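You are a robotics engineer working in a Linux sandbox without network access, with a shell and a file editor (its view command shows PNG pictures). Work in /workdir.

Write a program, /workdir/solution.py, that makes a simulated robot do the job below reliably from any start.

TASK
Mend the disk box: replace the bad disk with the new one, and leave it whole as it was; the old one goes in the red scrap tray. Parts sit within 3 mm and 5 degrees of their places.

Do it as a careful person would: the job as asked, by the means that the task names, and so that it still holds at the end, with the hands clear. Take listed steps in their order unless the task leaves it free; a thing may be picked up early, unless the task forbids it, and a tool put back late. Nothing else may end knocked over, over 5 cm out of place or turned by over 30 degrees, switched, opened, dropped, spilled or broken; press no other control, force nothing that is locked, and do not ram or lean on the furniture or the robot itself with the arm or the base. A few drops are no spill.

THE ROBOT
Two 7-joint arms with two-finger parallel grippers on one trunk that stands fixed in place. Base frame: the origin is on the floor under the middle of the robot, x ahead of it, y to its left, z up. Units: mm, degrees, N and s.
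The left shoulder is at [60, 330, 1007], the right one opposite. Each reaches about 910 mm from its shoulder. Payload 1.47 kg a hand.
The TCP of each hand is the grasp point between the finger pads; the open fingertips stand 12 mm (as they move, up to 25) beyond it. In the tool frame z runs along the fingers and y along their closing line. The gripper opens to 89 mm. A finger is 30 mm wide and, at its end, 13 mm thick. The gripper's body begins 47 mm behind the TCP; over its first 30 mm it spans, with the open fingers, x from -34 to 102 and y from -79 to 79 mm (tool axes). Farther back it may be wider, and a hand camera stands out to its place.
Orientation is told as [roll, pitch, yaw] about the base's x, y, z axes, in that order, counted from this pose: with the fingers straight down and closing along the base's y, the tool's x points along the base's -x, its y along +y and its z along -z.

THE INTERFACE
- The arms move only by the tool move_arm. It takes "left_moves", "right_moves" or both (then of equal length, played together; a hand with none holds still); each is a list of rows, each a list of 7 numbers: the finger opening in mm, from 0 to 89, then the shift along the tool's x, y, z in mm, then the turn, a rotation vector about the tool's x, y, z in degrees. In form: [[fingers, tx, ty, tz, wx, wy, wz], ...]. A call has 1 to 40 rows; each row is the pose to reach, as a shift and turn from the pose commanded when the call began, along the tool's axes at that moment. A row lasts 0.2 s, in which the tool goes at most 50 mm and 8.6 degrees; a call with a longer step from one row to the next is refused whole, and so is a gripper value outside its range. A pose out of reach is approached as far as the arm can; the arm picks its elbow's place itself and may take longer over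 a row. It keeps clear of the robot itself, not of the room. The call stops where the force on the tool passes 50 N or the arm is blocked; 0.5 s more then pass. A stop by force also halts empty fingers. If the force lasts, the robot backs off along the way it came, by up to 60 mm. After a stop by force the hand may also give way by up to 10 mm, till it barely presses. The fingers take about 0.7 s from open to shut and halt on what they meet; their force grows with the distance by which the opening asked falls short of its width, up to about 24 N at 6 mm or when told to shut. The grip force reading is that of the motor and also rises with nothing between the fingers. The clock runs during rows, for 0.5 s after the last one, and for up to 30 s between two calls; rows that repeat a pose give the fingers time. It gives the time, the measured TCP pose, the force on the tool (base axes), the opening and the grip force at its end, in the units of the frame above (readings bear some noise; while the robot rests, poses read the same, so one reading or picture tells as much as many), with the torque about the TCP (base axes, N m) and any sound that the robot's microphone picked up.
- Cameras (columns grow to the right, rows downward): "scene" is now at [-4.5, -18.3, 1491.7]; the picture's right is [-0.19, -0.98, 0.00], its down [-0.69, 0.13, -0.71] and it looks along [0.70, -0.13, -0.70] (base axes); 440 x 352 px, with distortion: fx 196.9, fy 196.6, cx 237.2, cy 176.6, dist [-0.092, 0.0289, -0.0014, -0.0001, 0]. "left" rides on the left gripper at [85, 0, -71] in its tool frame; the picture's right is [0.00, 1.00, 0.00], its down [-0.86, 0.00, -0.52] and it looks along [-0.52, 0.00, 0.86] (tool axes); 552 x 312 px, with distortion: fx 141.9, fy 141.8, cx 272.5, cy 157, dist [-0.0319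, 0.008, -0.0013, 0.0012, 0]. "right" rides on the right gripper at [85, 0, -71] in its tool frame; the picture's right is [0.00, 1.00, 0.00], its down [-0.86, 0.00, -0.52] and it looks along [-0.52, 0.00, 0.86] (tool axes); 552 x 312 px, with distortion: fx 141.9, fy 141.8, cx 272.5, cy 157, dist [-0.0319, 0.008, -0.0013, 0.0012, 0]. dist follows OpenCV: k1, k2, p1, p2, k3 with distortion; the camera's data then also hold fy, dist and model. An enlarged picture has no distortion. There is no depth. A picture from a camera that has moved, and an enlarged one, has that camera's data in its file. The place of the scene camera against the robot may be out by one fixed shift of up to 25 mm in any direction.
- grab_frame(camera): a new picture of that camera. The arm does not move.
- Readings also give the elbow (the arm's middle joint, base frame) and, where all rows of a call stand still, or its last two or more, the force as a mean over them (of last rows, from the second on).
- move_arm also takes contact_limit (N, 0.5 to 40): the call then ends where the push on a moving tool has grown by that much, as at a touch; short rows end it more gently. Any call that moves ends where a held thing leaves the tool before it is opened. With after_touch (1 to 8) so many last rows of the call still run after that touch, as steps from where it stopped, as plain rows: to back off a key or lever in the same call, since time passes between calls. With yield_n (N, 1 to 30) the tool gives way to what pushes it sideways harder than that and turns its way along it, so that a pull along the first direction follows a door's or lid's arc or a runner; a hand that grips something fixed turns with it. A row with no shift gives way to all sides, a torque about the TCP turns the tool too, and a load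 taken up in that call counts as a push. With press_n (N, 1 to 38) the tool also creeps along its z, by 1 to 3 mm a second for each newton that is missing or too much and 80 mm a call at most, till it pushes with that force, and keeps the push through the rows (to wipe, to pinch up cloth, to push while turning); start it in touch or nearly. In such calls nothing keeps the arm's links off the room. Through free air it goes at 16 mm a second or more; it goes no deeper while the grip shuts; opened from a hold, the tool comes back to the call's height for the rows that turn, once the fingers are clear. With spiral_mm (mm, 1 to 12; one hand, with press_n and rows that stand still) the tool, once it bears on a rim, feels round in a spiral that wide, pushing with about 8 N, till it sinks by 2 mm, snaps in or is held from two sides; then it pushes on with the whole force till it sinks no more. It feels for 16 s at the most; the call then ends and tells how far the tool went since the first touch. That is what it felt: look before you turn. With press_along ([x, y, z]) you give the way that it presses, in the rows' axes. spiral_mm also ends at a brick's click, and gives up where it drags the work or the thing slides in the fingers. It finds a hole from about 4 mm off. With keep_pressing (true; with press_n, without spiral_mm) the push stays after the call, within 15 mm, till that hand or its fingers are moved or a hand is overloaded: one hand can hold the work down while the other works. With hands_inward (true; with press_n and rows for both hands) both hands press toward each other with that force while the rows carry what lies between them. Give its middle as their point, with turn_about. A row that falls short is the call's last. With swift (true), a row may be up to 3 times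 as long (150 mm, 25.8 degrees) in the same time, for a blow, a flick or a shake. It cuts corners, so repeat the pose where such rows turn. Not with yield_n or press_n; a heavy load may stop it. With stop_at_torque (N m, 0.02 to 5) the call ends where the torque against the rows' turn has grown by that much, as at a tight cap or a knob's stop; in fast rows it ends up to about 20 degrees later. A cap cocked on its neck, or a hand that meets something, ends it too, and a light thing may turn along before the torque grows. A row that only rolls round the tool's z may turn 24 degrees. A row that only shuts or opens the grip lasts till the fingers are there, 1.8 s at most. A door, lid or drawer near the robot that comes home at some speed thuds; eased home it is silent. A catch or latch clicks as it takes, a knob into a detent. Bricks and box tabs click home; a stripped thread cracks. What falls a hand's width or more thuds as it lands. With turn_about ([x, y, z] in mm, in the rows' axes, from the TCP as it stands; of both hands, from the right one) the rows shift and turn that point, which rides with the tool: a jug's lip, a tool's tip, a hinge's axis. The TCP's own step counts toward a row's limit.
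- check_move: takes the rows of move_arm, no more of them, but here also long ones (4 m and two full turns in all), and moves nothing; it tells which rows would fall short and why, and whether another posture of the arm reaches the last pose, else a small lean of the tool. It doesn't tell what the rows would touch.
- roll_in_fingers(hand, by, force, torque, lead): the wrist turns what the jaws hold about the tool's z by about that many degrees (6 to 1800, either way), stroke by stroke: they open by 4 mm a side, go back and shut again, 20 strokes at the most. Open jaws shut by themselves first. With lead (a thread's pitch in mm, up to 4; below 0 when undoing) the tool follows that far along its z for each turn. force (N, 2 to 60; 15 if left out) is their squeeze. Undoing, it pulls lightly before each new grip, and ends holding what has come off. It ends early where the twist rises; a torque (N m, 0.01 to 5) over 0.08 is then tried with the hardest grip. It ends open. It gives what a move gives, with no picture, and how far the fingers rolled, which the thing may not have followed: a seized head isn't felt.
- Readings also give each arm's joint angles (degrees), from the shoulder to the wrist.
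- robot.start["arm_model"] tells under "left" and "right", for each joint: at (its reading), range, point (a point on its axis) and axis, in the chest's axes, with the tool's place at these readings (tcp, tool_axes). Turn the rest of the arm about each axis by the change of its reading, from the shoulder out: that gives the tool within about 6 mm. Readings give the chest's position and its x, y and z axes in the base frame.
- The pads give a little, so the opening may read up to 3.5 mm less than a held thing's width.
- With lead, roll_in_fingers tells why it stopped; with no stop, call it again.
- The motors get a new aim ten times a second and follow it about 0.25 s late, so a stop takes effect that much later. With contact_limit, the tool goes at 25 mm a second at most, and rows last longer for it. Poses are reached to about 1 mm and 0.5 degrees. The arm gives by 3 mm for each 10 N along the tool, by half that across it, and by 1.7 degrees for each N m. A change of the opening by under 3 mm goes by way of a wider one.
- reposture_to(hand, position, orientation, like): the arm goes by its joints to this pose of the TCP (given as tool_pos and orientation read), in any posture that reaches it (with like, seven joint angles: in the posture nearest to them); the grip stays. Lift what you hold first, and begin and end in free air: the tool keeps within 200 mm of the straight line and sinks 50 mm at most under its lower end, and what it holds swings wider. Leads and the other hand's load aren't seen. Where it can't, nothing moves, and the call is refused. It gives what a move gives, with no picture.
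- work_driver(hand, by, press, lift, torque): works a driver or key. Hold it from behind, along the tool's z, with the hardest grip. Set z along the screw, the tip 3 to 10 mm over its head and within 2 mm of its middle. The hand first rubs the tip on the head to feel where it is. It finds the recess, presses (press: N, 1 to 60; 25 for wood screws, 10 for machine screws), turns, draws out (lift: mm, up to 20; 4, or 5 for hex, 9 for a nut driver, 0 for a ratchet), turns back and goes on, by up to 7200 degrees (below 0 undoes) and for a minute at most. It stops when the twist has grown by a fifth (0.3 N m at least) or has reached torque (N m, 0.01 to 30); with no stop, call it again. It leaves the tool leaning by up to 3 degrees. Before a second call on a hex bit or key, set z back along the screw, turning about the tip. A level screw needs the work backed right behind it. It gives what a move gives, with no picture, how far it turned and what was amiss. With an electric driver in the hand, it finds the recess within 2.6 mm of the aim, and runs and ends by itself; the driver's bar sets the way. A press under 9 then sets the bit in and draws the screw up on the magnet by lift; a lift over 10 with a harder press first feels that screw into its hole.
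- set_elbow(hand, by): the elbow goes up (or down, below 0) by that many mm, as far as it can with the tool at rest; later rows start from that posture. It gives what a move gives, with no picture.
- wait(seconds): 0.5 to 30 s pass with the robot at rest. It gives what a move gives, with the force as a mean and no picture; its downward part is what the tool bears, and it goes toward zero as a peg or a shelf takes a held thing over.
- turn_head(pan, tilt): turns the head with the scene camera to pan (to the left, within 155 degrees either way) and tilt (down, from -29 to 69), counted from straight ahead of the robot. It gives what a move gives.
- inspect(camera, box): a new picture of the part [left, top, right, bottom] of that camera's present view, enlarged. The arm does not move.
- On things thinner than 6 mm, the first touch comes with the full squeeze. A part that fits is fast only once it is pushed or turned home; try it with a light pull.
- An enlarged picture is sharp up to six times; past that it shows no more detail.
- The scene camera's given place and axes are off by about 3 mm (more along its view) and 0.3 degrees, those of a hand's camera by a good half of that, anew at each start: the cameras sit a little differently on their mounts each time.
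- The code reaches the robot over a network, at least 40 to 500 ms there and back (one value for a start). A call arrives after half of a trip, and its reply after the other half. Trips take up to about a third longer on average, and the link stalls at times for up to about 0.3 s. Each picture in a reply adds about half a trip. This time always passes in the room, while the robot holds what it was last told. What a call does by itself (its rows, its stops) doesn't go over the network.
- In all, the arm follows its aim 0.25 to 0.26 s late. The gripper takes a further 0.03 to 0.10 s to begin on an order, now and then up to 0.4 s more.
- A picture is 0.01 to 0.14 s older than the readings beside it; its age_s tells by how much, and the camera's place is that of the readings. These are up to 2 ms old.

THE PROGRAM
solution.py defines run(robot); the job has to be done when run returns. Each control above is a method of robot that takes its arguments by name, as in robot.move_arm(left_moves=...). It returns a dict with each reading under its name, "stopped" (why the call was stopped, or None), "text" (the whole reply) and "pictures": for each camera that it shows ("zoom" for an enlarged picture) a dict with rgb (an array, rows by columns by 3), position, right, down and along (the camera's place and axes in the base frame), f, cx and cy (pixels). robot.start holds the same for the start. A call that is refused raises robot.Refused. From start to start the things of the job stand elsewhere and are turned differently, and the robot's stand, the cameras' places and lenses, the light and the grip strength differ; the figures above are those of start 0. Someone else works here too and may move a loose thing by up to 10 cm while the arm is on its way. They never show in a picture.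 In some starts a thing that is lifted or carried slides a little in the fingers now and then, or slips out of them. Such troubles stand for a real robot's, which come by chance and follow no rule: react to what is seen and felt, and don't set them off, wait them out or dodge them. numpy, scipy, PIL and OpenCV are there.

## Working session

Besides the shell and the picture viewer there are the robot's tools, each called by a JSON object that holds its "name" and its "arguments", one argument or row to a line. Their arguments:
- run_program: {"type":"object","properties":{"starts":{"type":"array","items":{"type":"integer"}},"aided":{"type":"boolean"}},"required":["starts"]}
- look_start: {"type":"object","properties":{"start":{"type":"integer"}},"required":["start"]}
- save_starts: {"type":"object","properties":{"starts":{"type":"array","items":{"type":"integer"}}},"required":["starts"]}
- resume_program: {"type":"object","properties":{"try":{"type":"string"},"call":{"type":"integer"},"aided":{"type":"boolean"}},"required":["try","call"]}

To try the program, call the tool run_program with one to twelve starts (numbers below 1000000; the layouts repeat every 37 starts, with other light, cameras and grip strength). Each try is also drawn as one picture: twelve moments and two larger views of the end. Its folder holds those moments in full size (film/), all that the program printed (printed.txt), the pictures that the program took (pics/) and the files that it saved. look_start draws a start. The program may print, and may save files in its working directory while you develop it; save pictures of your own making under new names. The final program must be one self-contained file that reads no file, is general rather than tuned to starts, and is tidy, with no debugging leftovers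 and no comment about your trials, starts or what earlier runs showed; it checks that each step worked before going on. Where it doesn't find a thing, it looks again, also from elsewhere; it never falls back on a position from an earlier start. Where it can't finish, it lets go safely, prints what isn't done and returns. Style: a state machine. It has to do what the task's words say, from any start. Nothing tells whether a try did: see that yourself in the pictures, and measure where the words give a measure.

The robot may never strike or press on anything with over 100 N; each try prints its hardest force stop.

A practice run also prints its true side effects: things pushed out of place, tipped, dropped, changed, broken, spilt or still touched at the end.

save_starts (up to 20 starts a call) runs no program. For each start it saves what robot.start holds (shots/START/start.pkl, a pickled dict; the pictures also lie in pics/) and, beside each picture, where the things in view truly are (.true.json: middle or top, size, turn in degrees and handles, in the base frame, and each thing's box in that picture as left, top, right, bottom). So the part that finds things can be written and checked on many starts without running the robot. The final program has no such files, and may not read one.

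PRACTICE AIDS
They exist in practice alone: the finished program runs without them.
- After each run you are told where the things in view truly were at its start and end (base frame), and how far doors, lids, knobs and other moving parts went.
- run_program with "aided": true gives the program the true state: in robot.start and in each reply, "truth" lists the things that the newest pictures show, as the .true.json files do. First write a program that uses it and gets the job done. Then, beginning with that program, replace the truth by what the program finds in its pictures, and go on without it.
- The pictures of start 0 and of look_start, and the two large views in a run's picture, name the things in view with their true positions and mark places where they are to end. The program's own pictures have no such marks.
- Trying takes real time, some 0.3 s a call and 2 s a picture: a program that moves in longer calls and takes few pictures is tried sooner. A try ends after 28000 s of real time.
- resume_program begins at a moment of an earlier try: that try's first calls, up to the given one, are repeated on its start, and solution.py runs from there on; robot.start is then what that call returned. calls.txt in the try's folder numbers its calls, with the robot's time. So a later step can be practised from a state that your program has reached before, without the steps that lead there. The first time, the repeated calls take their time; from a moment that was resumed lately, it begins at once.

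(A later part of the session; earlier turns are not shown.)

```bash
cd /workdir/dev; cat p2_vision.py; cat lg.sh sum.py; ls ../runs | tail -8; ls ../runs/021_start223
```

```text
# ---------------------------------------------------------------- pictures

class View:
    """One picture with its camera. mount corrects the camera's given place; white is the colour of white."""

    def __init__(self, picture, mount=np.eye(4), white=(1.0, 1.0, 1.0)):
        self.given = shift(*picture['position'])
        axes = np.column_stack([picture[name] for name in ('right', 'down', 'along')])
        self.given[:3, :3] = Rotation.from_matrix(axes).as_matrix()
        self.mount = mount
        self.focal = np.array([picture['f'], picture.get('fy', picture['f'])])
        self.middle = np.array([picture['cx'], picture['cy']])
        self.dist = picture.get('dist')
        self.rgb = np.asarray(picture['rgb'], np.float32) / np.asarray(white, np.float32)
        self.size = np.array(self.rgb.shape[1::-1])
        self.channels = {}
        self.picture = picture  # dev

    @property
    def pose(self):
        return self.given @ self.mount

    @property
    def eye(self):
        return self.pose[:3, 3]

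    def project(self, points):
        local = apply(inverse(self.pose), points)
        depth = np.maximum(local[..., 2], 1e-3)
        x, y = np.clip(local[..., 0] / depth, -4, 4), np.clip(local[..., 1] / depth, -4, 4)
        if self.dist is not None:
            k1, k2, p1, p2, k3 = self.dist
            r2 = x * x + y * y
            gain = 1 + r2 * (k1 + r2 * (k2 + r2 * k3))
            x, y = (x * gain + 2 * p1 * x * y + p2 * (r2 + 2 * x * x),
                    y * gain + 2 * p2 * x * y + p1 * (r2 + 2 * y * y))
        return np.stack([x, y], -1) * self.focal + self.middle

    def at_height(self, pixel, height):
        """Where the ray through a pixel meets a level plane, or None."""
        flat = (np.asarray(pixel, float) - self.middle) / self.focal
        if self.dist is not None:
            flat = cv2.undistortPoints(flat.reshape(1, 1, 2), np.eye(3), np.asarray(self.dist, float)).ravel()
        ray = self.pose[:3, :3] @ np.r_[flat, 1.0]
        reach = (height - self.eye[2]) / ray[2]
        return self.eye + reach * ray if reach > 0 else None

    def shows(self, pixels, margin=2):
        return np.all((pixels >= margin) & (pixels <= self.size - 1 - margin), axis=-1)

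    def channel(self, colour):
        """A picture that is high where things have this colour, about 1 above their surroundings."""
        if colour not in self.channels:
            rgb = cv2.GaussianBlur(self.rgb, (0, 0), 0.7)
            r, g, b = np.moveaxis(rgb / np.percentile(rgb.mean(axis=2), 97), 2, 0)
            light = np.sqrt((r + g + b) / 3 + 0.02) * 2
            self.channels[colour] = {
                'any': lambda: 1.3 * np.sqrt(np.dstack([r, g, b]) + 0.02),
                'dark': lambda: -light,
                'white': lambda: light,
                'pale': lambda: 2 * light + 4 * (r - g),
                'orange': lambda: 4 * np.clip(np.minimum(r - g, g - b), 0, None),
                'green': lambda: 4 * np.clip(g - np.maximum(r, b), 0, None),
                'board': lambda: np.clip(2 * (g - np.maximum(r, b)) / (g + 0.1), 0, 0.7),
                'red': lambda: 3 * np.clip(r - g - abs(g - b), 0, None),
                'tray': lambda: np.clip(2 * (r - g - abs(g - b)) / (r + 0.15), -0.5, None),
                'mat': lambda: (g - r - abs(g - b)) / (g + 0.1),
            }[colour]().astype(np.float32)
        return self.channels[colour]

    @staticmethod
    def sample(image, pixels):
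        """The image's values at an array of pixels with two leading axes."""
        return cv2.remap(image, pixels.astype(np.float32), None, cv2.INTER_LINEAR, borderMode=cv2.BORDER_REPLICATE)

    def fall(self, colour, inner, outer):
        """By how much the colour is stronger at the inner pixels than at the outer; with 'any', how they differ."""
        change = self.sample(self.channel(colour), inner) - self.sample(self.channel(colour), outer)
        return np.linalg.norm(change, axis=-1) if colour == 'any' else change

    def read(self, colour, points):
        """The colour's strength at those of the points that the picture holds."""
        pixels = self.project(points)
        pixels = pixels[self.shows(pixels)]
        return self.sample(self.channel(colour), pixels[None])[0] if len(pixels) else np.zeros(0)

    def patches(self, colour, count):
        """The four corners of each of the largest compact patches of a colour."""
        mask = (self.channel(colour) > 0.25).astype(np.uint8)
        rims = [rim for rim in cv2.findContours(mask, cv2.RETR_LIST, cv2.CHAIN_APPROX_NONE)[0]
                if -cv2.contourArea(rim, True) > max(60, 0.7 * cv2.contourArea(cv2.convexHull(rim)))]
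        hulls = sorted(map(cv2.convexHull, rims), key=cv2.contourArea, reverse=True)[:count]
        return [cv2.approxPolyN(hull.astype(np.float32), 4).reshape(4, 2).astype(float)
                for hull in hulls if len(hull) >= 4]

    def spots(self, colour, count):
        """The pixels of the strongest small patches of a colour."""
        image = self.channel(colour)
        width = int(max(9, self.focal[0] / 11)) | 1
        if colour == 'dark':
            image = cv2.morphologyEx(image, cv2.MORPH_TOPHAT, np.ones((width, width), np.uint8))
        image = cv2.GaussianBlur(image, (0, 0), width / 6)
        rows, columns = np.nonzero(image >= cv2.dilate(image, np.ones((width, width), np.uint8)))
        order = np.argsort(-image[rows, columns])[:count]
        return [(columns[i], rows[i]) for i in order if image[rows[i], columns[i]] > 0.12]


# ---------------------------------------------------------------- models of things

# A block has no outline of its own if its colour is None, and is a flat label if one of its sides is 0.
Block = namedtuple('Block', 'middle size colour bevel', defaults=(None, 0.0))
Outline = namedtuple('Outline', 'points along outward colours')


def hidden_by(blocks, eye, points):
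    """Which points are hidden from the eye by the blocks."""
    hidden = np.zeros(len(points), bool)
    rays = eye - points
    rays = np.where(abs(rays) < 1e-6, 1e-6, rays)
    for block in blocks:
        half = np.array(block.size) / 2 - 0.5 * block.bevel - 0.1
        if half.min() > 0:
            a, b = (block.middle - half - points) / rays, (block.middle + half - points) / rays
            hidden |= np.maximum(np.minimum(a, b).max(axis=1), 0) < np.minimum(np.maximum(a, b).min(axis=1), 1)
    return hidden


def block_edges(block, eye, spacing):
    """Points on the edges that bound a block as the eye sees it, with each edge's way and its outward side."""
    middle, half = np.array(block.middle, float), np.array(block.size, float) / 2
    faces = half == 0 if half.min() == 0 else half > 0

    def facing(axis, side):
        return faces[axis] and side * (eye[axis] - middle[axis]) > half[axis] - block.bevel

    for axis in range(3):
        i, j = (axis + 1) % 3, (axis + 2) % 3
        length = half[axis] - block.bevel - 1.5
        if length <= 0:
            continue
        along = np.eye(3)[axis]
        steps = np.linspace(-length, length, max(3, int(2 * length / spacing) + 1))
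        for side_i, side_j in ((1, 1), (1, -1), (-1, 1), (-1, -1)):
            seen_i, seen_j = facing(i, side_i), facing(j, side_j)
            if seen_i == seen_j:
                continue
            corner = side_i * np.eye(3)[i] + side_j * np.eye(3)[j]
            points = middle + corner * (half - block.bevel) + steps[:, None] * along
            outward = unit(np.cross(along, points - eye))
            outward *= np.sign(outward @ (corner * half))[:, None]
            yield points + block.bevel * outward, np.tile(along, (len(steps), 1)), outward


class Shape:
    """A thing made of blocks. In a search, patches of key_colour are taken to lie within spread of a key point."""

    def __init__(self, blocks, key_colour=None, keys=(), spread=10.0):
        self.blocks, self.key_colour, self.keys, self.spread = list(blocks), key_colour, list(keys), spread

    def seen(self, pose, view, points, screens):
        """Which of some points in the thing's own frame the view can show; screens are (shape, pose) pairs."""
        points = apply(pose, points)
        keep = view.shows(view.project(points), 4)
        points += 0.5 * unit(view.eye - points)
        for shape, place in [(self, pose), *screens]:
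            keep &= ~hidden_by(shape.blocks, apply(inverse(place), view.eye), apply(inverse(place), points))
        return keep

    def outline(self, pose, view, screens=(), spacing=3.0):
        """The edge points that the view can show, in the thing's own frame."""
        eye = apply(inverse(pose), view.eye)
        edges = [(*edge, [block.colour] * len(edge[0])) for block in self.blocks if block.colour
                 for edge in block_edges(block, eye, spacing)]
        if not edges:
            return Outline(*np.zeros((3, 0, 3)), np.zeros(0, str))
        points, along, outward, colours = map(np.concatenate, zip(*edges))
        keep = self.seen(pose, view, points, screens)
        for colour in set(colours) - {'any'}:
            alike = [block for block in self.blocks if block.colour == colour]
            keep &= (colours != colour) | ~hidden_by(alike, eye, points + 1.5 * outward + 150 * unit(points - eye))
        return Outline(points[keep], along[keep], outward[keep], colours[keep])

    def corners(self):
        signs = np.array([(x, y, z) for x in (-1, 1) for y in (-1, 1) for z in (-1, 1)])
        return np.concatenate([block.middle + signs * block.size / 2 for block in self.blocks])

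    def marks(self):
        """The corners of the blocks that have an outline."""
        return Shape([block for block in self.blocks if block.colour]).corners()

    def placed(self, x=0.0, y=0.0, z=0.0):
        return [block._replace(middle=np.add(block.middle, (x, y, z))) for block in self.blocks]


def solids(things):
    """The middles and the half edges of the solid blocks of (shape, pose) pairs."""
    rows = [(apply(pose, block.middle), (pose[:3, :3] * block.size).T / 2)
            for shape, pose in things for block in shape.blocks if min(block.size) > 0]
    return map(np.array, zip(*rows))


def heights(things):
    """The heights of all corners of a list of (shape, pose) pairs."""
    return np.concatenate([apply(pose, shape.corners())[:, 2] for shape, pose in things])


def clearance(things, others):
    """About the least gap between two lists of (shape, pose) pairs; below 0 where they overlap."""
    (middles, edges), (other_middles, other_edges) = solids(things), solids(others)
    a, b = np.broadcast_arrays(edges[:, None], other_edges[None])
    crossed = np.cross(a[:, :, :, None], b[:, :, None]).reshape(*a.shape[:2], 9, 3)
    axes = unit(np.concatenate([a, b, crossed + 1e-6], axis=2))
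    apart = abs(np.einsum('nmak,nmk->nma', axes, middles[:, None] - other_middles))
    spans = abs(np.einsum('nmak,nmek->nmae', axes, np.concatenate([a, b], axis=2))).sum(axis=3)
    return (apart - spans).max(axis=2).min()


# ---------------------------------------------------------------- fitting models to pictures

Fit = namedtuple('Fit', 'pose quality')
NO_FIT = Fit(None, 0.0)


def contrast(shape, pose, view, offsets, reach, screens=()):
    """How well the shape's outline parts its colours from their surroundings, for each offset of the pose."""
    outline = shape.outline(pose, view, screens, spacing=max(3.0, 2 * reach))
    if len(outline.points) < 8:
        return np.zeros(len(offsets))
    total = np.zeros(len(offsets))
    for colour in set(outline.colours):
        points, outward = (part[outline.colours == colour] for part in (outline.points, outline.outward))
        inner, outer = (view.project(offsets[:, None] + apply(pose, points + way * outward)) for way in (-reach, reach))
        total += np.clip(view.fall(colour, inner, outer), -0.3, 0.7).sum(axis=1)
    return total / (len(outline.points) + 8)


def grid(radius, step, a=X, b=Y):
    steps = np.arange(-np.ceil(radius / step), np.ceil(radius / step) + 1) * step
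    return np.array([i * a + j * b for i in steps for j in steps])


def best_of(shape, poses, views, offsets, reach, screens=()):
    """The best match among the poses, each tried at all of the offsets."""
    best = Fit(poses[0], -np.inf)
    for pose in poses:
        scores = np.mean([contrast(shape, pose, view, offsets, reach, screens) for view in views], axis=0)
        if scores.max() > best.quality:
            best = Fit(shift(*offsets[scores.argmax()]) @ pose, scores.max())
    return best


Match = namedtuple('Match', 'view points pixels normals scale expected')


def match_edges(shape, pose, view, reach, screens):
    """For each point of the outline, the edge in the picture that lies within reach (mm) of it."""
    outline = shape.outline(pose, view, screens)
    if not len(outline.points):
        return None
    points = apply(pose, outline.points)
    pixels = view.project(points)
    normals = unit(view.project(apply(pose, outline.points + 0.5 * outline.along)) - pixels)[:, ::-1] * (1, -1)
    scale = np.sum((view.project(apply(pose, outline.points + outline.outward)) - pixels) * normals, axis=1)
    normals, scale = normals * np.sign(scale)[:, None], abs(scale)
    span = np.maximum(reach * scale, 2.0)
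    steps = np.arange(-np.ceil(span.max()) - 1, np.ceil(span.max()) + 1.1, 0.5)
    inner, outer = (pixels[:, None] + (steps + side)[:, None] * normals[:, None] for side in (-1, 1))
    falls = np.zeros((len(points), len(steps)))
    for colour in set(outline.colours):
        own = outline.colours == colour
        falls[own] = view.fall(colour, inner[own], outer[own])
    peaks = (falls >= np.roll(falls, 1, 1)) & (falls > np.roll(falls, -1, 1)) & (abs(steps) <= span[:, None])
    best = np.argmax(falls * peaks * np.exp(-0.7 * (steps / span[:, None]) ** 2), axis=1).clip(1, len(steps) - 2)
    before, top, after = (falls[np.arange(len(points)), best + k] for k in (-1, 0, 1))
    found = peaks[np.arange(len(points)), best] & (top > 0.09)
    offset = steps[best] + 0.25 * (before - after) / np.minimum(before - 2 * top + after, -1e-6)
    return Match(view, outline.points[found], (pixels + offset[:, None] * normals)[found], normals[found],
                 scale[found], len(points))


def misfit(match, pose):
    """How far the matched edges lie from the outline, in units of what is to be expected."""
    apart = np.sum((match.view.project(apply(pose, match.points)) - match.pixels) * match.normals, axis=1)
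    return apart / np.hypot(0.3, 0.2 * match.scale)


def fit(shape, pose, views, freedom, reach=3.0, screens=(), frame=None, mount_freedom=None):
    """Fits the shape's pose to the views.

    freedom tells how far the pose may be off along and about the axes of frame (its own if left out).
    With mount_freedom the camera's mount is fitted too, and set in the views.
    """
    frame = pose if frame is None else frame
    rest, mount = inverse(frame) @ pose, views[0].mount
    freedom = np.r_[freedom, np.zeros(6) if mount_freedom is None else mount_freedom]
    free = freedom > 0

    def place(values):
        change = np.zeros(12)
        change[free] = values * freedom[free]
        if mount_freedom is not None:
            for view in views:
                view.mount = mount @ from_six(change[6:])
        return frame @ from_six(change[:6]) @ rest

    def residuals(values):
        placed = place(values)
        errors = np.concatenate([misfit(match, placed) for match in matches])
        return np.r_[np.sign(errors) * softness * np.sqrt(np.log1p((errors / softness) ** 2)), 2 * values]

    values = np.zeros(free.sum())
    for span, softness in ((reach, reach * 1.5), (reach * 0.6, reach), (1.2, 1.5), (0.8, 1.0)):
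        matches = [match for view in views if (match := match_edges(shape, place(values), view, span, screens))]
        if sum(len(match.points) for match in matches) < 12:
            return Fit(place(values * 0), 0.0)
        values = least_squares(residuals, values, diff_step=1e-3, max_nfev=12).x
    pose = place(values)
    good = sum(np.sum(abs(misfit(match, pose)) < 2.5) for match in matches)
    return Fit(pose, good / (sum(match.expected for match in matches) + 4))


def best_first(fits):
    return sorted(fits, key=lambda found: -found.quality)


def search(shape, views, rest, yaws, rises, allowed):
    """The likeliest poses of an upright shape in wide views; it lies as high as rest, or higher by one of rises."""
    view, found = views[0], []
    spread = grid(shape.spread, 4 + shape.spread / 10)
    for pixel, key in product(view.spots(shape.key_colour, 30), apply(rest, shape.keys)):
        points = [view.at_height(pixel, key[2] + rise) for rise in rises]
        points = [point for point in points if point is not None and allowed(point)]
        if points:
            point = points[len(points) // 2]
            poses = [shift(*point) @ turn(Z, yaw) @ shift(*-key) @ rest for yaw in yaws]
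            found.append(best_of(shape, poses, views, np.concatenate([other - point + spread for other in points]), 4))
    return best_first(narrow(shape, pose, views, 8, 8) for pose, _ in best_first(found)[:5])


def narrow(shape, pose, views, radius, angle, screens=()):
    """The best match within a radius and a turn about the vertical from a pose."""
    reach = max(1.5, np.linalg.norm(views[0].eye - pose[:3, 3]) / views[0].focal[0], radius / 25)
    poses = [spun(pose, yaw) for yaw in np.linspace(-angle, angle, 2 * int(np.ceil(angle / 2.5)) + 1)]
    return best_of(shape, poses, views, grid(radius, reach), reach, screens)



def label_poses(shape, view):
    """The poses in which one of the shape's coloured labels would cover a four-cornered patch of an enlarged view."""
    lens = np.array([[view.focal[0], 0, view.middle[0]], [0, view.focal[1], view.middle[1]], [0, 0, 1]])
    for label in shape.blocks:
        if label.colour not in ('red', 'green', 'board'):
            continue
        a, b = np.diag(label.size)[np.array(label.size) > 0] / 2
        corners = label.middle + np.array([a + b, a - b, -a - b, b - a])
        for patch, way, roll in product(view.patches(label.colour, 5), (1, -1), range(4)):
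            _, turns, shifts, errors = cv2.solvePnPGeneric(corners, np.roll(patch[::way], roll, 0), lens, None,
                                                           flags=cv2.SOLVEPNP_IPPE)
            for rotation, place, error in zip(turns, shifts, errors):
                if error < 3 and np.isfinite(rotation).all():
                    pose = view.pose @ from_six(np.r_[place.ravel(), np.degrees(rotation.ravel())])
                    if not hidden_by(shape.blocks, apply(inverse(pose), view.eye), corners.mean(axis=0)[None]).any():
                        yield pose


def recognise(shape, views, guesses, allowed, screens):
    """The best fit of a shape in enlarged views, starting from the guesses and from what its labels tell."""
    poses = [pose for view in views for pose in label_poses(shape, view) if allowed(apply(pose, shape.corners()))]
    told = best_first(best_of(shape, [pose], views, grid(3, 3), 3.0, screens) for pose in poses)
    fits = [fit(shape, pose, views, [10] * 6, 8, screens) for pose in guesses + [pose for pose, _ in told[:8]]]
    fits = [fit(shape, pose, views, [5] * 6, 3, screens) for pose, _ in best_first(fits)[:3]]
    return best_first(fits + [NO_FIT])[0]

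#!/bin/bash
# notes only
grep -vE "^ *[0-9]+ t[0-9]+ (move_arm|inspect|grab_frame|reposture)|TRUE" runs/$1/log.txt | sed 's/  */ /g; s/\[ /[/g; s/ \]/]/g; s/== state/==/' | cut -c1-${2:-150}
import sys,glob,re
for d in sorted(glob.glob('/workdir/runs/%s_start*'%sys.argv[1]),key=lambda d:int(d.split('start')[1])):
    L=open(d+'/log.txt').read().splitlines()
    last={}; ev=[]; state=''; t=0
    for i,l in enumerate(L):
        m=re.match(r'\s+TRUE (.*?) \[(.*)\] yaw (\S+) tilt (\S+)',l)
        if m: last[m[1]]=([float(x) for x in m[2].split(',')],float(m[3]),float(m[4]))
        m=re.match(r' *\d+ t(\d+)',l)
        if m: t=max(t,int(m[1]))
        if '== state' in l: state=l.split('state ')[1]
        if 'left the tool' in l or 'FORCED' in l:
            ev.append('SLIP %s call %s tcp %s -> %s'%(state,l.split()[0],re.search(r'\[.*?\]',l)[0],' ; '.join(x.strip()[5:] for x in L[i+1:i+4] if 'TRUE' in x and 'leaflet' not in x)))
        elif 'TROUBLE' in l and 'slipped' not in l: ev.append(state+':'+l[11:])
        if 'hardest' in l and 'stopped' in l: ev.append('FORCE '+l[:20]+l[l.index('stops'):][:45])
        if 'pushed' in l and 'snap' not in l: ev.append('NOSNAP '+l.strip())
        if 'REFUSED' in l or '    grip ' in l: ev.append(l.strip()[:150])
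    pr=open(d+'/printed.txt').read().strip().splitlines()
    if 'disk box' in last:
        b=last['disk box'][0]
        rel=lambda n:' '.join('%g'%x for x in [round(last[n][0][k]-(b[k] if k<2 else 0)) for k in range(3)]+[last[n][1],last[n][2]]) if n in last else None
        print(d.split('/')[-1],'%ds'%t,'box',b[:2],'lid',rel('disk box lid'),'| new',rel('new disk'),'| bad',rel('bad disk'),'| tray',rel('red scrap tray')[:-10], '|', pr[-1][:50] if pr else '')
    else: print(d.split('/')[-1],'%ds'%t,pr[-1][:70] if pr else '')
    for e in ev: print('      ',e)
020_start113
020_start114
021_start222
021_start223
021_start224
021_start225
021_start226
021_start227
calls.txt
film
film.png
kept.pkl
log.txt
pics
printed.txt
solution.py
```

```bash
cd /workdir; sed -n '/state grasp new disk/,$p' runs/021_start223/log.txt | cut -c1-230 | tail -100
```

```text
111 t234 move_arm n7  [706.7, 10.7, 978.0] [0.3, -15.0, 0.0] F[1.0, -0.3, -0.3] w88.9 j[19, 48, 21, 49, -25, 71, -142] 
112 t0 inspect
    survey new disk [  54.7  315.3  128.7   25.2 -109.4  -10. ] 0.41
    recognise [  71.1 -120.6  162.    93.9    3.3  151.8] 0.56
113 t251 move_arm n18  [781.2, -421.5, 1040.3] [-0.1, -15.0, 0.2] F[0.5, 0.1, 0.7] w88.9 j[-25, 55, 53, 37, -43, 84, -175] 
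114 t0 inspect
115 t253 move_arm n7  [787.1, -281.8, 1037.9] [-0.1, -14.9, 0.0] F[-0.1, 0.3, 0.3] w88.9 j[-11, 55, 50, 36, -43, 84, -164] 
116 t0 inspect
    survey new disk [ 131.8 -135.   103.8    0.1   68.9   -0.3] 0.78
117 t263 move_arm n8  [802.5, -429.9, 982.0] [-0.1, -14.9, 0.0] F[0.0, -0.3, -0.2] w88.9 j[-24, 62, 55, 35, -48, 80, -175] 
118 t0 inspect
119 t265 move_arm n7  [809.1, -295.5, 983.4] [-0.1, -14.9, 0.0] F[-0.1, -1.0, -0.3] w88.9 j[-12, 61, 52, 35, -48, 80, -165] 
120 t0 inspect
    survey new disk [ 131.7 -134.9  104.5   -0.    68.8   -0.2] 0.74
    surveyed [ 131.7 -134.9  104.5   -0.    68.8   -0.2]
    == state plan new disk
    room -57.73 goal [  0.  -24.  159.4   0.    0.   -0. ]
    == state plan_rescue new disk
121 t276 move_arm n12  [673.4, -479.9, 1120.5] [0.2, -15.0, -0.1] F[0.2, 0.2, 0.0] w88.9 j[-58, 37, 72, 67, -36, 82, -175] 
122 t277 reposture_to n0  [673.2, -479.7, 1121.0] [0.2, -15.0, -0.1] F[0.3, -0.2, -0.3] w88.9 j[-58, 37, 72, 67, -36, 83, -175] 
123 t0 grab_frame
    rescue 10 20
    TROUBLE the new disk lies where the fingers cannot take it
    == state plan new disk
    == state locate new disk
124 t285 move_arm n11  [585.5, -269.2, 1148.1] [0.0, -15.1, -0.1] F[0.4, -0.1, -0.1] w88.9 j[-78, 18, 100, 92, -23, 77, -157] 
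125 t288 reposture_to n0  [585.1, -269.7, 1149.5] [0.1, -15.0, 0.0] F[-0.7, -0.5, 0.0] w88.9 j[-21, -1, 28, 92, -1, 73, -172] 
126 t0 grab_frame
127 t0 inspect
    track box False [-0.2 -0.4  0.   0.   0.  -0.1] 0.96
128 t290 move_arm n3  [584.9, -269.6, 1151.9] [0.1, -15.0, -0.5] F[0.4, 0.3, 0.7] w88.9 j[-21, -1, 28, 92, -1, 73, -172] 
129 t0 grab_frame
130 t0 inspect
    search new disk (([-53.  184.2 147.    0.    0.   28. ], 0.23))
131 t296 move_arm n12  [705.7, -114.4, 976.7] [-0.1, -15.0, 0.0] F[-0.6, 0.3, -0.6] w88.9 j[0, 34, 28, 76, -24, 60, -147] 
132 t0 inspect
133 t298 move_arm n7  [709.5, 22.8, 979.0] [0.0, -15.0, 0.0] F[-0.3, -0.4, 0.5] w88.9 j[21, 53, 25, 41, -29, 76, -141] 
134 t0 inspect
    survey new disk [  56.8  323.1  126.2   22.8 -108.7   -6.3] 0.40
    recognise [  13.3 -110.7  231.6   71.8    0.6  156.3] 0.37
135 t314 move_arm n21  [673.0, -481.3, 1120.4] [0.0, -15.1, 0.0] F[0.1, 0.9, -0.5] w88.9 j[-58, 37, 72, 67, -36, 82, -175] 
136 t315 reposture_to n0  [673.1, -480.6, 1121.1] [-0.1, -15.1, -0.1] F[-0.1, 0.4, 0.3] w88.9 j[-58, 37, 71, 67, -36, 82, -175] 
137 t0 grab_frame
138 t0 inspect
    search new disk (([-15.6 125.2 159.4   0.    0.  -73. ], 0.15))
    recognise [ 111.6 -119.9  116.8   22.1   93.4  -27. ] 0.27
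139 t329 move_arm n16  [616.7, -99.3, 1121.8] [-0.1, -15.0, -0.1] F[-0.2, -0.3, -0.1] w88.9 j[-24, 29, 71, 75, -37, 82, -137] 
140 t331 reposture_to n0  [615.9, -99.5, 1121.2] [-0.1, -14.8, -0.3] F[-0.3, 0.6, 0.5] w88.9 j[10, 15, 17, 77, -12, 75, -150] 
141 t0 grab_frame
142 t0 inspect
    search new disk (([-55.8 182.6 199.4  -0.   -0.  -94. ], 0.10))
    recognise [ 131.1 -135.7  104.1   -0.    69.1   -0.2] 0.73
143 t349 move_arm n17  [802.2, -429.6, 982.9] [0.0, -15.2, 0.2] F[0.0, 0.8, -1.1] w88.9 j[-25, 60, 53, 37, -45, 78, -175] 
144 t0 inspect
145 t352 move_arm n7  [809.1, -297.1, 981.6] [0.0, -15.2, 0.2] F[0.8, -0.7, -0.4] w88.9 j[-13, 60, 50, 37, -45, 78, -165] 
146 t0 inspect
    survey new disk [ 131.8 -134.9  104.5   -0.1   68.8   -0.2] 0.76
    surveyed [ 131.8 -134.9  104.5   -0.1   68.8   -0.2]
    == state plan new disk
    room -57.73 goal [  0.  -24.  159.4   0.    0.   -0. ]
    == state plan_rescue new disk
147 t361 move_arm n12  [673.5, -481.4, 1121.6] [-0.1, -15.0, -0.2] F[-0.3, 0.6, -0.4] w88.9 j[-57, 37, 71, 66, -36, 82, -175] 
148 t362 reposture_to n0  [673.7, -481.1, 1121.4] [-0.1, -15.0, -0.2] F[1.1, 1.4, -0.2] w88.9 j[-57, 37, 71, 66, -36, 83, -175] 
149 t0 grab_frame
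    rescue 10 20
    TROUBLE the new disk lies where the fingers cannot take it
    == state plan new disk
    == state locate new disk
150 t369 move_arm n11  [585.9, -269.2, 1151.9] [-0.1, -15.0, -0.2] F[0.3, 0.5, -1.3] w88.9 j[-77, 17, 98, 91, -23, 77, -157] 
151 t372 reposture_to n0  [584.5, -269.6, 1151.0] [-0.3, -15.1, -0.3] F[-0.7, 0.5, -0.5] w88.9 j[-26, -1, 33, 92, -1, 73, -172] 
152 t0 grab_frame
153 t0 inspect
    track box False [-0.2 -0.7  0.   0.   0.  -0.1] 0.97
154 t374 move_arm n3  [585.5, -269.8, 1151.2] [0.2, -14.9, 0.0] F[0.0, 0.3, -0.1] w88.9 j[-26, -1, 32, 92, -1, 73, -172] 
155 t0 grab_frame
156 t0 inspect
    search new disk (([-50.9 185.1 147.    0.    0.   28. ], 0.22))
    recognise [  41.7 -100.2  148.4  167.4  -24.6  -36.4] 0.54
157 t382 move_arm n9  [735.7, -391.5, 1134.6] [0.2, -14.9, 0.0] F[-0.4, 0.2, 0.0] w88.9 j[-21, 43, 44, 36, -30, 91, -176] 
158 t0 inspect
159 t384 move_arm n7  [733.6, -266.7, 1133.2] [0.1, -14.9, 0.0] F[-0.3, 0.1, -0.5] w88.9 j[-10, 42, 42, 39, -32, 90, -164] 
160 t0 inspect
    survey new disk [ 131.3 -134.9  104.     0.1   69.2   -0.3] 0.71
161 t394 move_arm n11  [802.7, -428.9, 983.0] [0.2, -14.9, 0.0] F[0.0, 0.7, 1.3] w88.9 j[-24, 61, 54, 35, -46, 80, -176] 
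162 t0 inspect
163 t397 move_arm n7  [809.4, -296.2, 980.2] [0.1, -14.9, -0.1] F[0.3, -0.5, 0.0] w88.9 j[-12, 61, 51, 35, -46, 79, -165] 
164 t0 inspect
    survey new disk [ 131.8 -134.9  104.7   -0.1   68.7   -0.2] 0.74
    surveyed [ 131.8 -134.9  104.7   -0.1   68.7   -0.2]
    == state plan new disk
    room -57.91 goal [  0.  -24.  159.4   0.    0.   -0. ]
    == state plan_rescue new disk
165 t407 move_arm n12  [673.2, -479.0, 1121.7] [0.0, -15.1, -0.1] F[-0.4, 0.0, -0.9] w88.9 j[-58, 37, 72, 67, -36, 82, -175] 
166 t408 reposture_to n0  [674.2, -479.7, 1121.6] [0.1, -15.1, -0.1] F[0.1, -0.5, -0.3] w88.9 j[-57, 37, 71, 66, -36, 83, -175] 
167 t0 grab_frame
    rescue 10 20
    TROUBLE the new disk lies where the fingers cannot take it
168 t415 move_arm n11  [583.9, -267.3, 1149.6] [0.0, -15.1, -0.1] F[0.2, 0.7, 1.0] w88.9 j[-78, 18, 100, 92, -23, 77, -157] 
169 t418 reposture_to n0  [584.3, -268.7, 1150.7] [-0.1, -15.2, -0.1] F[0.5, 0.0, 0.6] w88.9 j[-28, -1, 35, 93, -1, 73, -172] 
170 t0 grab_frame
```

View /workdir/runs/021_start223/film.png

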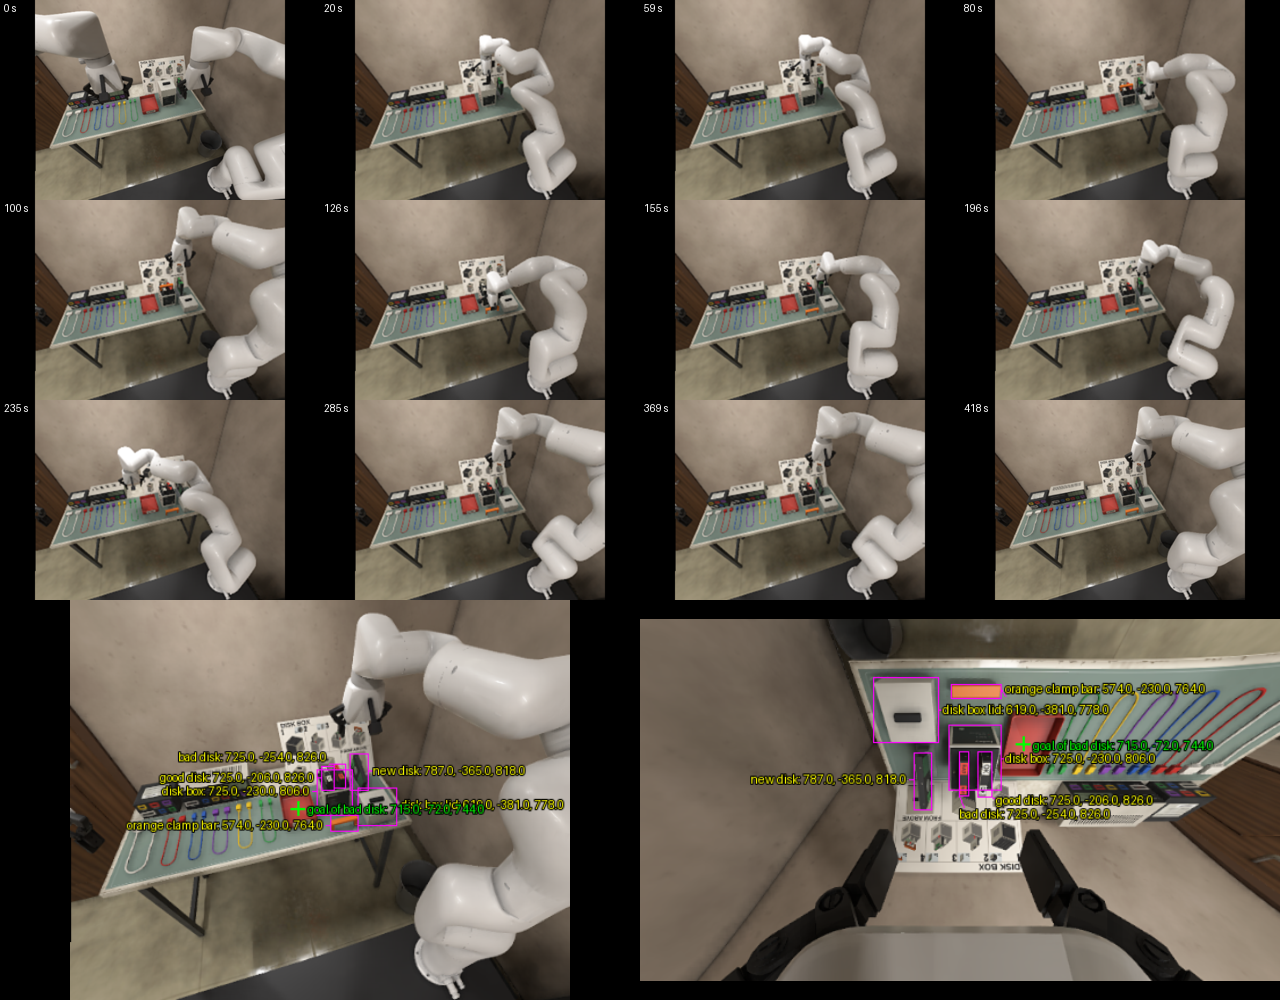

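```bash
cd /workdir; sed -n '/FORCED/,$p' runs/021_start224/log.txt | cut -c1-200 | grep -v inspect | head -50; echo ......; grep -n -B8 -A6 "FORCED" runs/021_start225/log.txt | cut -c1-220 | tail -16
```

```text
    FORCED DROP new disk [ 0.2  0.1 92.7]
 72 t161 move_arm n16  [719.6, -366.3, 1002.9] [0.0, -20.1, -0.1] F[-0.5, 0.5, -0.9] w0.2 j[-24, 23, 26, 89, -12, 49, -175] 
        TRUE new disk [719.0, -368.0, 828.0] yaw -90.0 tilt 6
    TROUBLE the part slipped out of the fingers
 73 t162 move_arm n3  [719.6, -366.3, 1002.9] [0.0, -20.1, -0.1] F[0.1, -0.3, -0.8] w38.0 j[-24, 23, 26, 89, -12, 49, -175] 
 74 t165 move_arm n7  [704.1, -366.0, 1045.0] [0.0, -20.1, -0.2] F[0.0, 0.5, 0.0] w38.0 j[-31, 20, 33, 88, -13, 54, -175] 
 75 t166 move_arm n4  [704.2, -365.3, 1059.6] [0.0, -20.1, -0.1] F[-1.0, 0.0, 0.4] w38.0 j[-30, 20, 33, 86, -13, 57, -175] 
    == state plan new disk
    == state locate new disk
 76 t169 move_arm n10  [535.6, -270.5, 1149.9] [0.0, -14.7, -0.2] F[0.7, 0.6, 1.0] w88.4 j[-104, 20, 125, 101, -22, 77, -156] 
 77 t173 reposture_to n0  [534.8, -269.5, 1149.8] [0.2, -14.9, 0.0] F[-0.2, 0.0, 0.0] w88.4 j[10, -10, -2, 103, -2, 73, -171] 
 78 t0 grab_frame
    track box False [-0.6 -0.2  0.   0.   0.  -0. ] 0.95
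 80 t175 move_arm n3  [534.7, -270.7, 1149.9] [-0.3, -14.8, 0.0] F[-0.2, 0.9, -0.6] w88.4 j[10, -10, -1, 102, -2, 73, -171] 
 81 t0 grab_frame
    search new disk (([  -0.4 -128.6  199.4    0.     0.    -2. ], 0.36))
 83 t180 move_arm n12  [709.4, -429.1, 1029.3] [0.1, -15.2, 0.0] F[0.9, -0.2, 0.6] w88.4 j[129, -37, -119, 77, -34, 68, -170] 
 85 t183 move_arm n8  [709.1, -289.5, 1029.4] [0.1, -15.3, 0.0] F[-0.2, -1.1, -0.1] w88.4 j[141, -35, -119, 79, -36, 67, -156] 
    survey new disk [  36.6 -140.9  160.7    1.8   -5.7    0.1] 0.82
 87 t198 move_arm n8  [749.9, -439.1, 994.6] [0.1, -14.9, 0.0] F[0.1, -0.1, 1.1] w88.4 j[138, -46, -125, 66, -38, 69, -171] 
 89 t200 move_arm n7  [751.3, -300.5, 995.3] [0.0, -15.0, 0.0] F[0.5, 0.4, 0.0] w88.4 j[149, -44, -124, 69, -40, 68, -158] 
    survey new disk [  36.8 -140.7  160.4    1.9   -6.1   -0. ] 0.81
    surveyed [  36.8 -140.7  160.4    1.9   -6.2   -0. ]
    == state plan new disk
    room 33.28 goal [  0.  -24.  159.4   0.    0.    0. ]
 91 t0 check_move
    == state grasp new disk
 92 t214 move_arm n6  [684.1, -371.8, 974.7] [2.1, -25.9, -0.9] F[0.3, 0.1, -0.4] w37.4 j[117, -28, -114, 106, -35, 38, -161] 
 93 t216 move_arm n4  [685.0, -371.9, 942.7] [2.0, -26.1, -0.9] F[0.2, 0.2, 0.2] w37.4 j[119, -30, -118, 109, -40, 34, -158] 
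    measure new disk [  37.1 -141.2  161.2    2.2   -5.6    0.1] 0.94 [  35.9 -141.3  160.4    0.     0.    -0.4] 0.53
 95 t218 move_arm n3  [689.2, -373.0, 937.5] [2.0, -25.8, -0.9] F[0.4, 0.2, 0.0] w37.4 j[121, -31, -119, 107, -40, 34, -157] 
 96 t220 move_arm n10 cl5 [705.4, -372.3, 903.0] [2.6, -25.8, -1.2] F[-0.1, -0.9, 0.1] w37.4 j[127, -36, -125, 105, -44, 32, -155] 
    measure new disk [  37.2 -140.8  160.8    2.3   -5.7    0.1] 0.94 [  31.8 -140.6  161.2    0.     0.    -0.8] 0.42
 98 t222 move_arm n2  [705.3, -370.8, 903.1] [2.6, -25.8, -1.2] F[0.1, -0.1, 0.2] w37.4 j[127, -36, -125, 105, -44, 32, -155] 
 99 t224 move_arm n3  [705.5, -370.9, 903.0] [2.7, -25.2, -0.8] F[1.0, 0.1, -0.1] w20.0 j[127, -36, -125, 104, -44, 33, -156] 
    == state lift new disk
100 t226 move_arm n5 cl25 [705.1, -371.2, 903.7] [2.6, -24.8, -0.9] F[6.9, 0.3, -20.3] w20.0 j[127, -36, -124, 104, -44, 34, -156] 
    level 176.00 165.84
101 t231 move_arm n17  [703.2, -369.7, 1082.9] [2.4, -25.4, -0.8] F[-0.5, -0.1, -4.0] w20.0 j[121, -27, -111, 89, -29, 55, -166] 
        TRUE new disk [719.0, -367.0, 1002.0] yaw -90.0 tilt 6
    TROUBLE the arm fell short of its aim
    hold new disk [ 1.   0.   5.9  0.2 -0.4  0. ] 0.94 0.29
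103 t233 move_arm n3  [704.3, -371.2, 1083.4] [2.4, -25.4, -0.8] F[-1.0, 0.3, -4.0] w20.0 j[121, -28, -111, 88, -30, 56, -166] 
        TRUE new disk [720.0, -368.0, 1003.0] yaw -90.0 tilt 6
104 t242 move_arm n40 cl4 [704.8, -371.4, 962.7] [2.9, -25.2, -0.9] F[-0.4, 0.1, -3.7] w20.0 j[123, -32, -118, 101, -38, 40, -160] 
        TRUE new disk [720.0, -368.0, 882.0] yaw -90.0 tilt 6
105 t247 move_arm n21 cl4 [703.9, -371.1, 908.9] [2.8, -25.3, -0.9] F[0.0, -0.7, -2.4] w20.0 j[126, -36, -124, 104, -43, 33, -156] stopped in row 20 (right hand): the force on the tool changed by as m
        TRUE new disk [719.0, -367.0, 828.0] yaw -90.0 tilt 6
    lower stop 0.22 1.60
106 t248 move_arm n3 cl4 [703.9, -371.0, 908.8] [2.8, -25.3, -0.9] F[0.5, -0.1, -1.8] w20.0 j[126, -36, -124, 104, -43, 33, -156] stopped in row 3 (right hand): the force on the tool changed by as muc
......
--
185- 94 t0 inspect
186-    measure new disk [  49.8 -134.6  152.8    0.2    0.3   -0. ] 0.94 [  51.  -134.6  152.2    0.     0.    -0. ] 0.94
187- 95 t210 move_arm n3  [720.4, -315.6, 894.1] [0.0, -20.2, -0.2] F[0.3, 0.0, 0.1] w19.9 j[-23, 31, 29, 97, -25, 36, -162] 
188-        TRUE new disk [725.0, -315.0, 819.0] yaw -90.0 tilt 0
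189-    == state lift new disk
190- 96 t212 move_arm n5 cl25 [719.6, -315.2, 907.8] [0.0, -20.1, -0.2] F[-0.2, -0.3, -3.6] w19.9 j[-24, 30, 30, 97, -24, 37, -163] 
191-        TRUE new disk [724.0, -315.0, 832.0] yaw -90.0 tilt 0
192-    level 176.00 156.91
193:    FORCED DROP new disk [ -0.5  -0.1 107.7]
194- 97 t218 move_arm n16  [720.1, -315.7, 1015.9] [-0.1, -20.2, -0.1] F[0.1, -0.3, 0.5] w0.3 j[-25, 24, 33, 87, -18, 52, -167] heard: thud, thud
195-        TRUE new disk [624.0, -264.0, 791.0] yaw -98.0 tilt 90
196-        TRUE orange clamp bar [201.0, -273.0, 24.0] yaw 178.0 tilt 180
197-        TRUE disk box lid [567.0, -338.0, 778.0] yaw -91.0 tilt 0
198-    TROUBLE the part slipped out of the fingers
199- 98 t220 move_arm n3  [720.1, -315.8, 1015.9] [-0.1, -20.2, -0.1] F[-0.5, -0.1, 0.3] w37.8 j[-25, 24, 33, 87, -18, 52, -167] 
```

```bash
cd /workdir; grep -E "^ ?(99|100|101) t" runs/021_start224/log.txt; sed -n '98,102p' runs/021_start224/calls.txt | cut -c1-600; grep -n -A3 "state lift new disk" runs/021_start224/log.txt | cut -c1-260; grep -n "TRUE disk box lid" runs/021_start224/log.txt; cat dev/lib.py | head -40
```

```text
 99 t224 move_arm n3  [705.5, -370.9, 903.0] [2.7, -25.2, -0.8] F[1.0, 0.1, -0.1] w20.0 j[127, -36, -125, 104, -44, 33, -156] 
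100 t226 move_arm n5 cl25 [705.1, -371.2, 903.7] [2.6, -24.8, -0.9] F[6.9, 0.3, -20.3] w20.0 j[127, -36, -124, 104, -44, 34, -156] 
101 t231 move_arm n17  [703.2, -369.7, 1082.9] [2.4, -25.4, -0.8] F[-0.5, -0.1, -4.0] w20.0 j[121, -27, -111, 89, -29, 55, -166] 
98 220.7 s inspect
99 222.2 s move_arm
100 223.9 s move_arm
101 225.6 s move_arm
102 231.0 s move_arm
144:    == state lift new disk
145- 71 t156 move_arm n5 cl25 [719.5, -365.2, 908.0] [0.0, -19.6, -0.2] F[0.5, 0.2, -4.1] w19.8 j[-23, 29, 23, 97, -16, 37, -173] 
146-        TRUE new disk [725.0, -365.0, 832.0] yaw -90.0 tilt 0
147-    level 176.00 158.27
--
191:    == state lift new disk
192-100 t226 move_arm n5 cl25 [705.1, -371.2, 903.7] [2.6, -24.8, -0.9] F[6.9, 0.3, -20.3] w20.0 j[127, -36, -124, 104, -44, 34, -156] 
193-    level 176.00 165.84
194-101 t231 move_arm n17  [703.2, -369.7, 1082.9] [2.4, -25.4, -0.8] F[-0.5, -0.1, -4.0] w20.0 j[121, -27, -111, 89, -29, 55, -166] 
--
246:    == state lift new disk
247-133 t307 move_arm n5 cl25 [705.2, -370.6, 903.5] [2.9, -24.9, -1.0] F[7.5, 0.1, -18.1] w20.1 j[126, -37, -124, 104, -44, 33, -156] 
248-        TRUE new disk [719.0, -368.0, 828.0] yaw -90.0 tilt 6
249-    level 176.00 165.16
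--
302:    == state lift new disk
303-165 t386 move_arm n5 cl25 [705.6, -370.4, 902.9] [2.3, -24.6, -0.9] F[9.3, 1.1, -18.8] w19.9 j[127, -37, -124, 104, -45, 34, -155] 
304-        TRUE new disk [719.0, -368.0, 828.0] yaw -90.0 tilt 6
305-    level 176.00 166.06
--
355:    == state lift new disk
356-193 t451 move_arm n5 cl25 [717.6, -365.2, 908.4] [0.1, -20.0, -0.4] F[0.2, 0.1, -3.2] w20.3 j[133, -39, -126, 95, -43, 44, -157] 
357-        TRUE new disk [724.0, -365.0, 832.0] yaw -90.0 tilt 0
358-    level 176.00 157.15
--
397:    == state lift new disk
398-217 t499 move_arm n5 cl25 [719.9, -365.6, 908.5] [-0.2, -20.2, 0.3] F[-0.3, -0.8, -3.9] w20.0 j[133, -39, -125, 95, -44, 44, -157] 
399-        TRUE new disk [726.0, -366.0, 833.0] yaw -90.0 tilt 0
400-    level 176.00 157.22
--
453:    == state lift new disk
454-250 t574 move_arm n5 cl25 [643.7, -365.6, 871.5] [0.2, -35.1, 1.0] F[0.3, 0.3, -4.5] w19.9 j[-64, 31, 57, 123, -76, 14, -128] 
455-        TRUE new disk [691.0, -365.0, 845.0] yaw -89.0 tilt 47
456-    level 72.00 56.98
--
500:    == state lift new disk
501-272 t612 move_arm n5 cl25 [704.0, -454.7, 902.0] [0.0, -20.0, -0.2] F[0.2, 0.7, -3.6] w19.8 j[-67, 69, 86, 93, -78, 67, -153] 
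502-        TRUE new disk [709.0, -455.0, 815.0] yaw -90.0 tilt 0
503-    level 176.00 162.75
--
552:    == state lift new disk
553-301 t682 move_arm n5 cl25 [705.4, -454.8, 903.3] [-0.3, -19.8, -0.1] F[-1.2, -0.5, -3.6] w20.0 j[116, -51, -110, 94, -57, 52, -159] 
554-        TRUE new disk [711.0, -455.0, 827.0] yaw -90.0 tilt 0
555-    level 176.00 162.83
4:        TRUE disk box lid [675.0, -230.0, 897.0] yaw -90.0 tilt 0
48:        TRUE disk box lid [674.0, -230.0, 897.0] yaw -90.0 tilt 0
51:        TRUE disk box lid [676.0, -231.0, 910.0] yaw -90.0 tilt 0
54:        TRUE disk box lid [675.0, -230.0, 962.0] yaw -90.0 tilt 0
60:        TRUE disk box lid [569.0, -381.0, 955.0] yaw -90.0 tilt 0
62:        TRUE disk box lid [569.0, -380.0, 955.0] yaw -90.0 tilt 0
65:        TRUE disk box lid [570.0, -379.0, 797.0] yaw -90.0 tilt 0
67:        TRUE disk box lid [570.0, -379.0, 798.0] yaw -90.0 tilt 0
70:        TRUE disk box lid [570.0, -380.0, 799.0] yaw -90.0 tilt 0
72:        TRUE disk box lid [571.0, -381.0, 778.0] yaw -90.0 tilt 0
75:        TRUE disk box lid [569.0, -380.0, 778.0] yaw -90.0 tilt 0
446:        TRUE disk box lid [556.0, -444.0, 778.0] yaw -91.0 tilt 0
import numpy as np, cv2
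from scipy.spatial.transform import Rotation as Rot
R0 = np.diag([-1.0, 1.0, -1.0])
def ori2R(o):
    return Rot.from_euler('xyz', o, degrees=True).as_matrix() @ R0
class Arm:
    def __init__(s, robot, hand, r=None):
        s.robot=robot; s.hand=hand
        s.r = r or robot.start
        s.w=min(89,s.r[hand+'_width']) if s.r[hand+'_gripper_force']<3 else 0
    @property
    def p(s): return np.array(s.r[s.hand+'_tool_pos'],float)
    @property
    def R(s): return ori2R(s.r[s.hand+'_orientation'])
    def log(s,tag):
        h=s.hand
        print(tag,'->',s.r[h+'_tool_pos'],s.r[h+'_orientation'],'F',s.r[h+'_wrist_force'],'T',s.r[h+'_torque'],'w',s.r[h+'_width'],s.r[h+'_gripper_force'],'j',[int(j) for j in s.r[h+'_joint angles']],s.r['stopped'],'t',s.r['time_s'], [l for l in s.r['text'].split('\n') if not l.startswith(('left_','right_','chest','head','time_s','right joints','left joints'))])
    def go(s,p=None,R=None,w=None,step=35,astep=7,hold=0,**kw):
        p=s.p if p is None else np.array(p,float); R=s.R if R is None else R
        w=s.w if w is None else w
        d=s.R.T@(p-s.p); rv=Rot.from_matrix(s.R.T@R).as_rotvec(degrees=True)
        n=max(1,int(np.ceil(max(np.linalg.norm(d)/step,np.linalg.norm(rv)/astep))))
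        n=min(n,40-hold)
        rows=[[float(w),*map(float,d*i/n),*map(float,rv*i/n)] for i in range(1,n+1)]
        rows+= [rows[-1]]*hold
        s.r=s.robot.move_arm(**{s.hand+'_moves':rows},**kw)
        s.w=w
        s.log('go %s'%np.round(p,1))
        return s.r
    def by(s,d,**kw): return s.go(s.p+d,**kw)
    def grip(s,w): return s.go(w=w,hold=3)
    def repost(s,p,o,like):
        s.r=s.robot.reposture_to(hand=s.hand,position=list(map(float,p)),orientation=list(map(float,o)),like=like); s.log('repost')
def proj(pic,P):
    P=np.atleast_2d(np.array(P,float))-pic['position']
    x=P@pic['right']/(P@pic['along']); y=P@pic['down']/(P@pic['along'])
    if 'dist' in pic and pic['dist'] is not None:
        k1,k2,p1,p2,k3=pic['dist']; r2=x*x+y*y; g=1+k1*r2+k2*r2**2+k3*r2**3
        x,y=x*g+2*p1*x*y+p2*(r2+2*x*x), y*g+p1*(r2+2*y*y)+2*p2*x*y
    return np.c_[pic['cx']+pic['f']*x, pic['cy']+pic.get('fy',pic['f'])*y]
```

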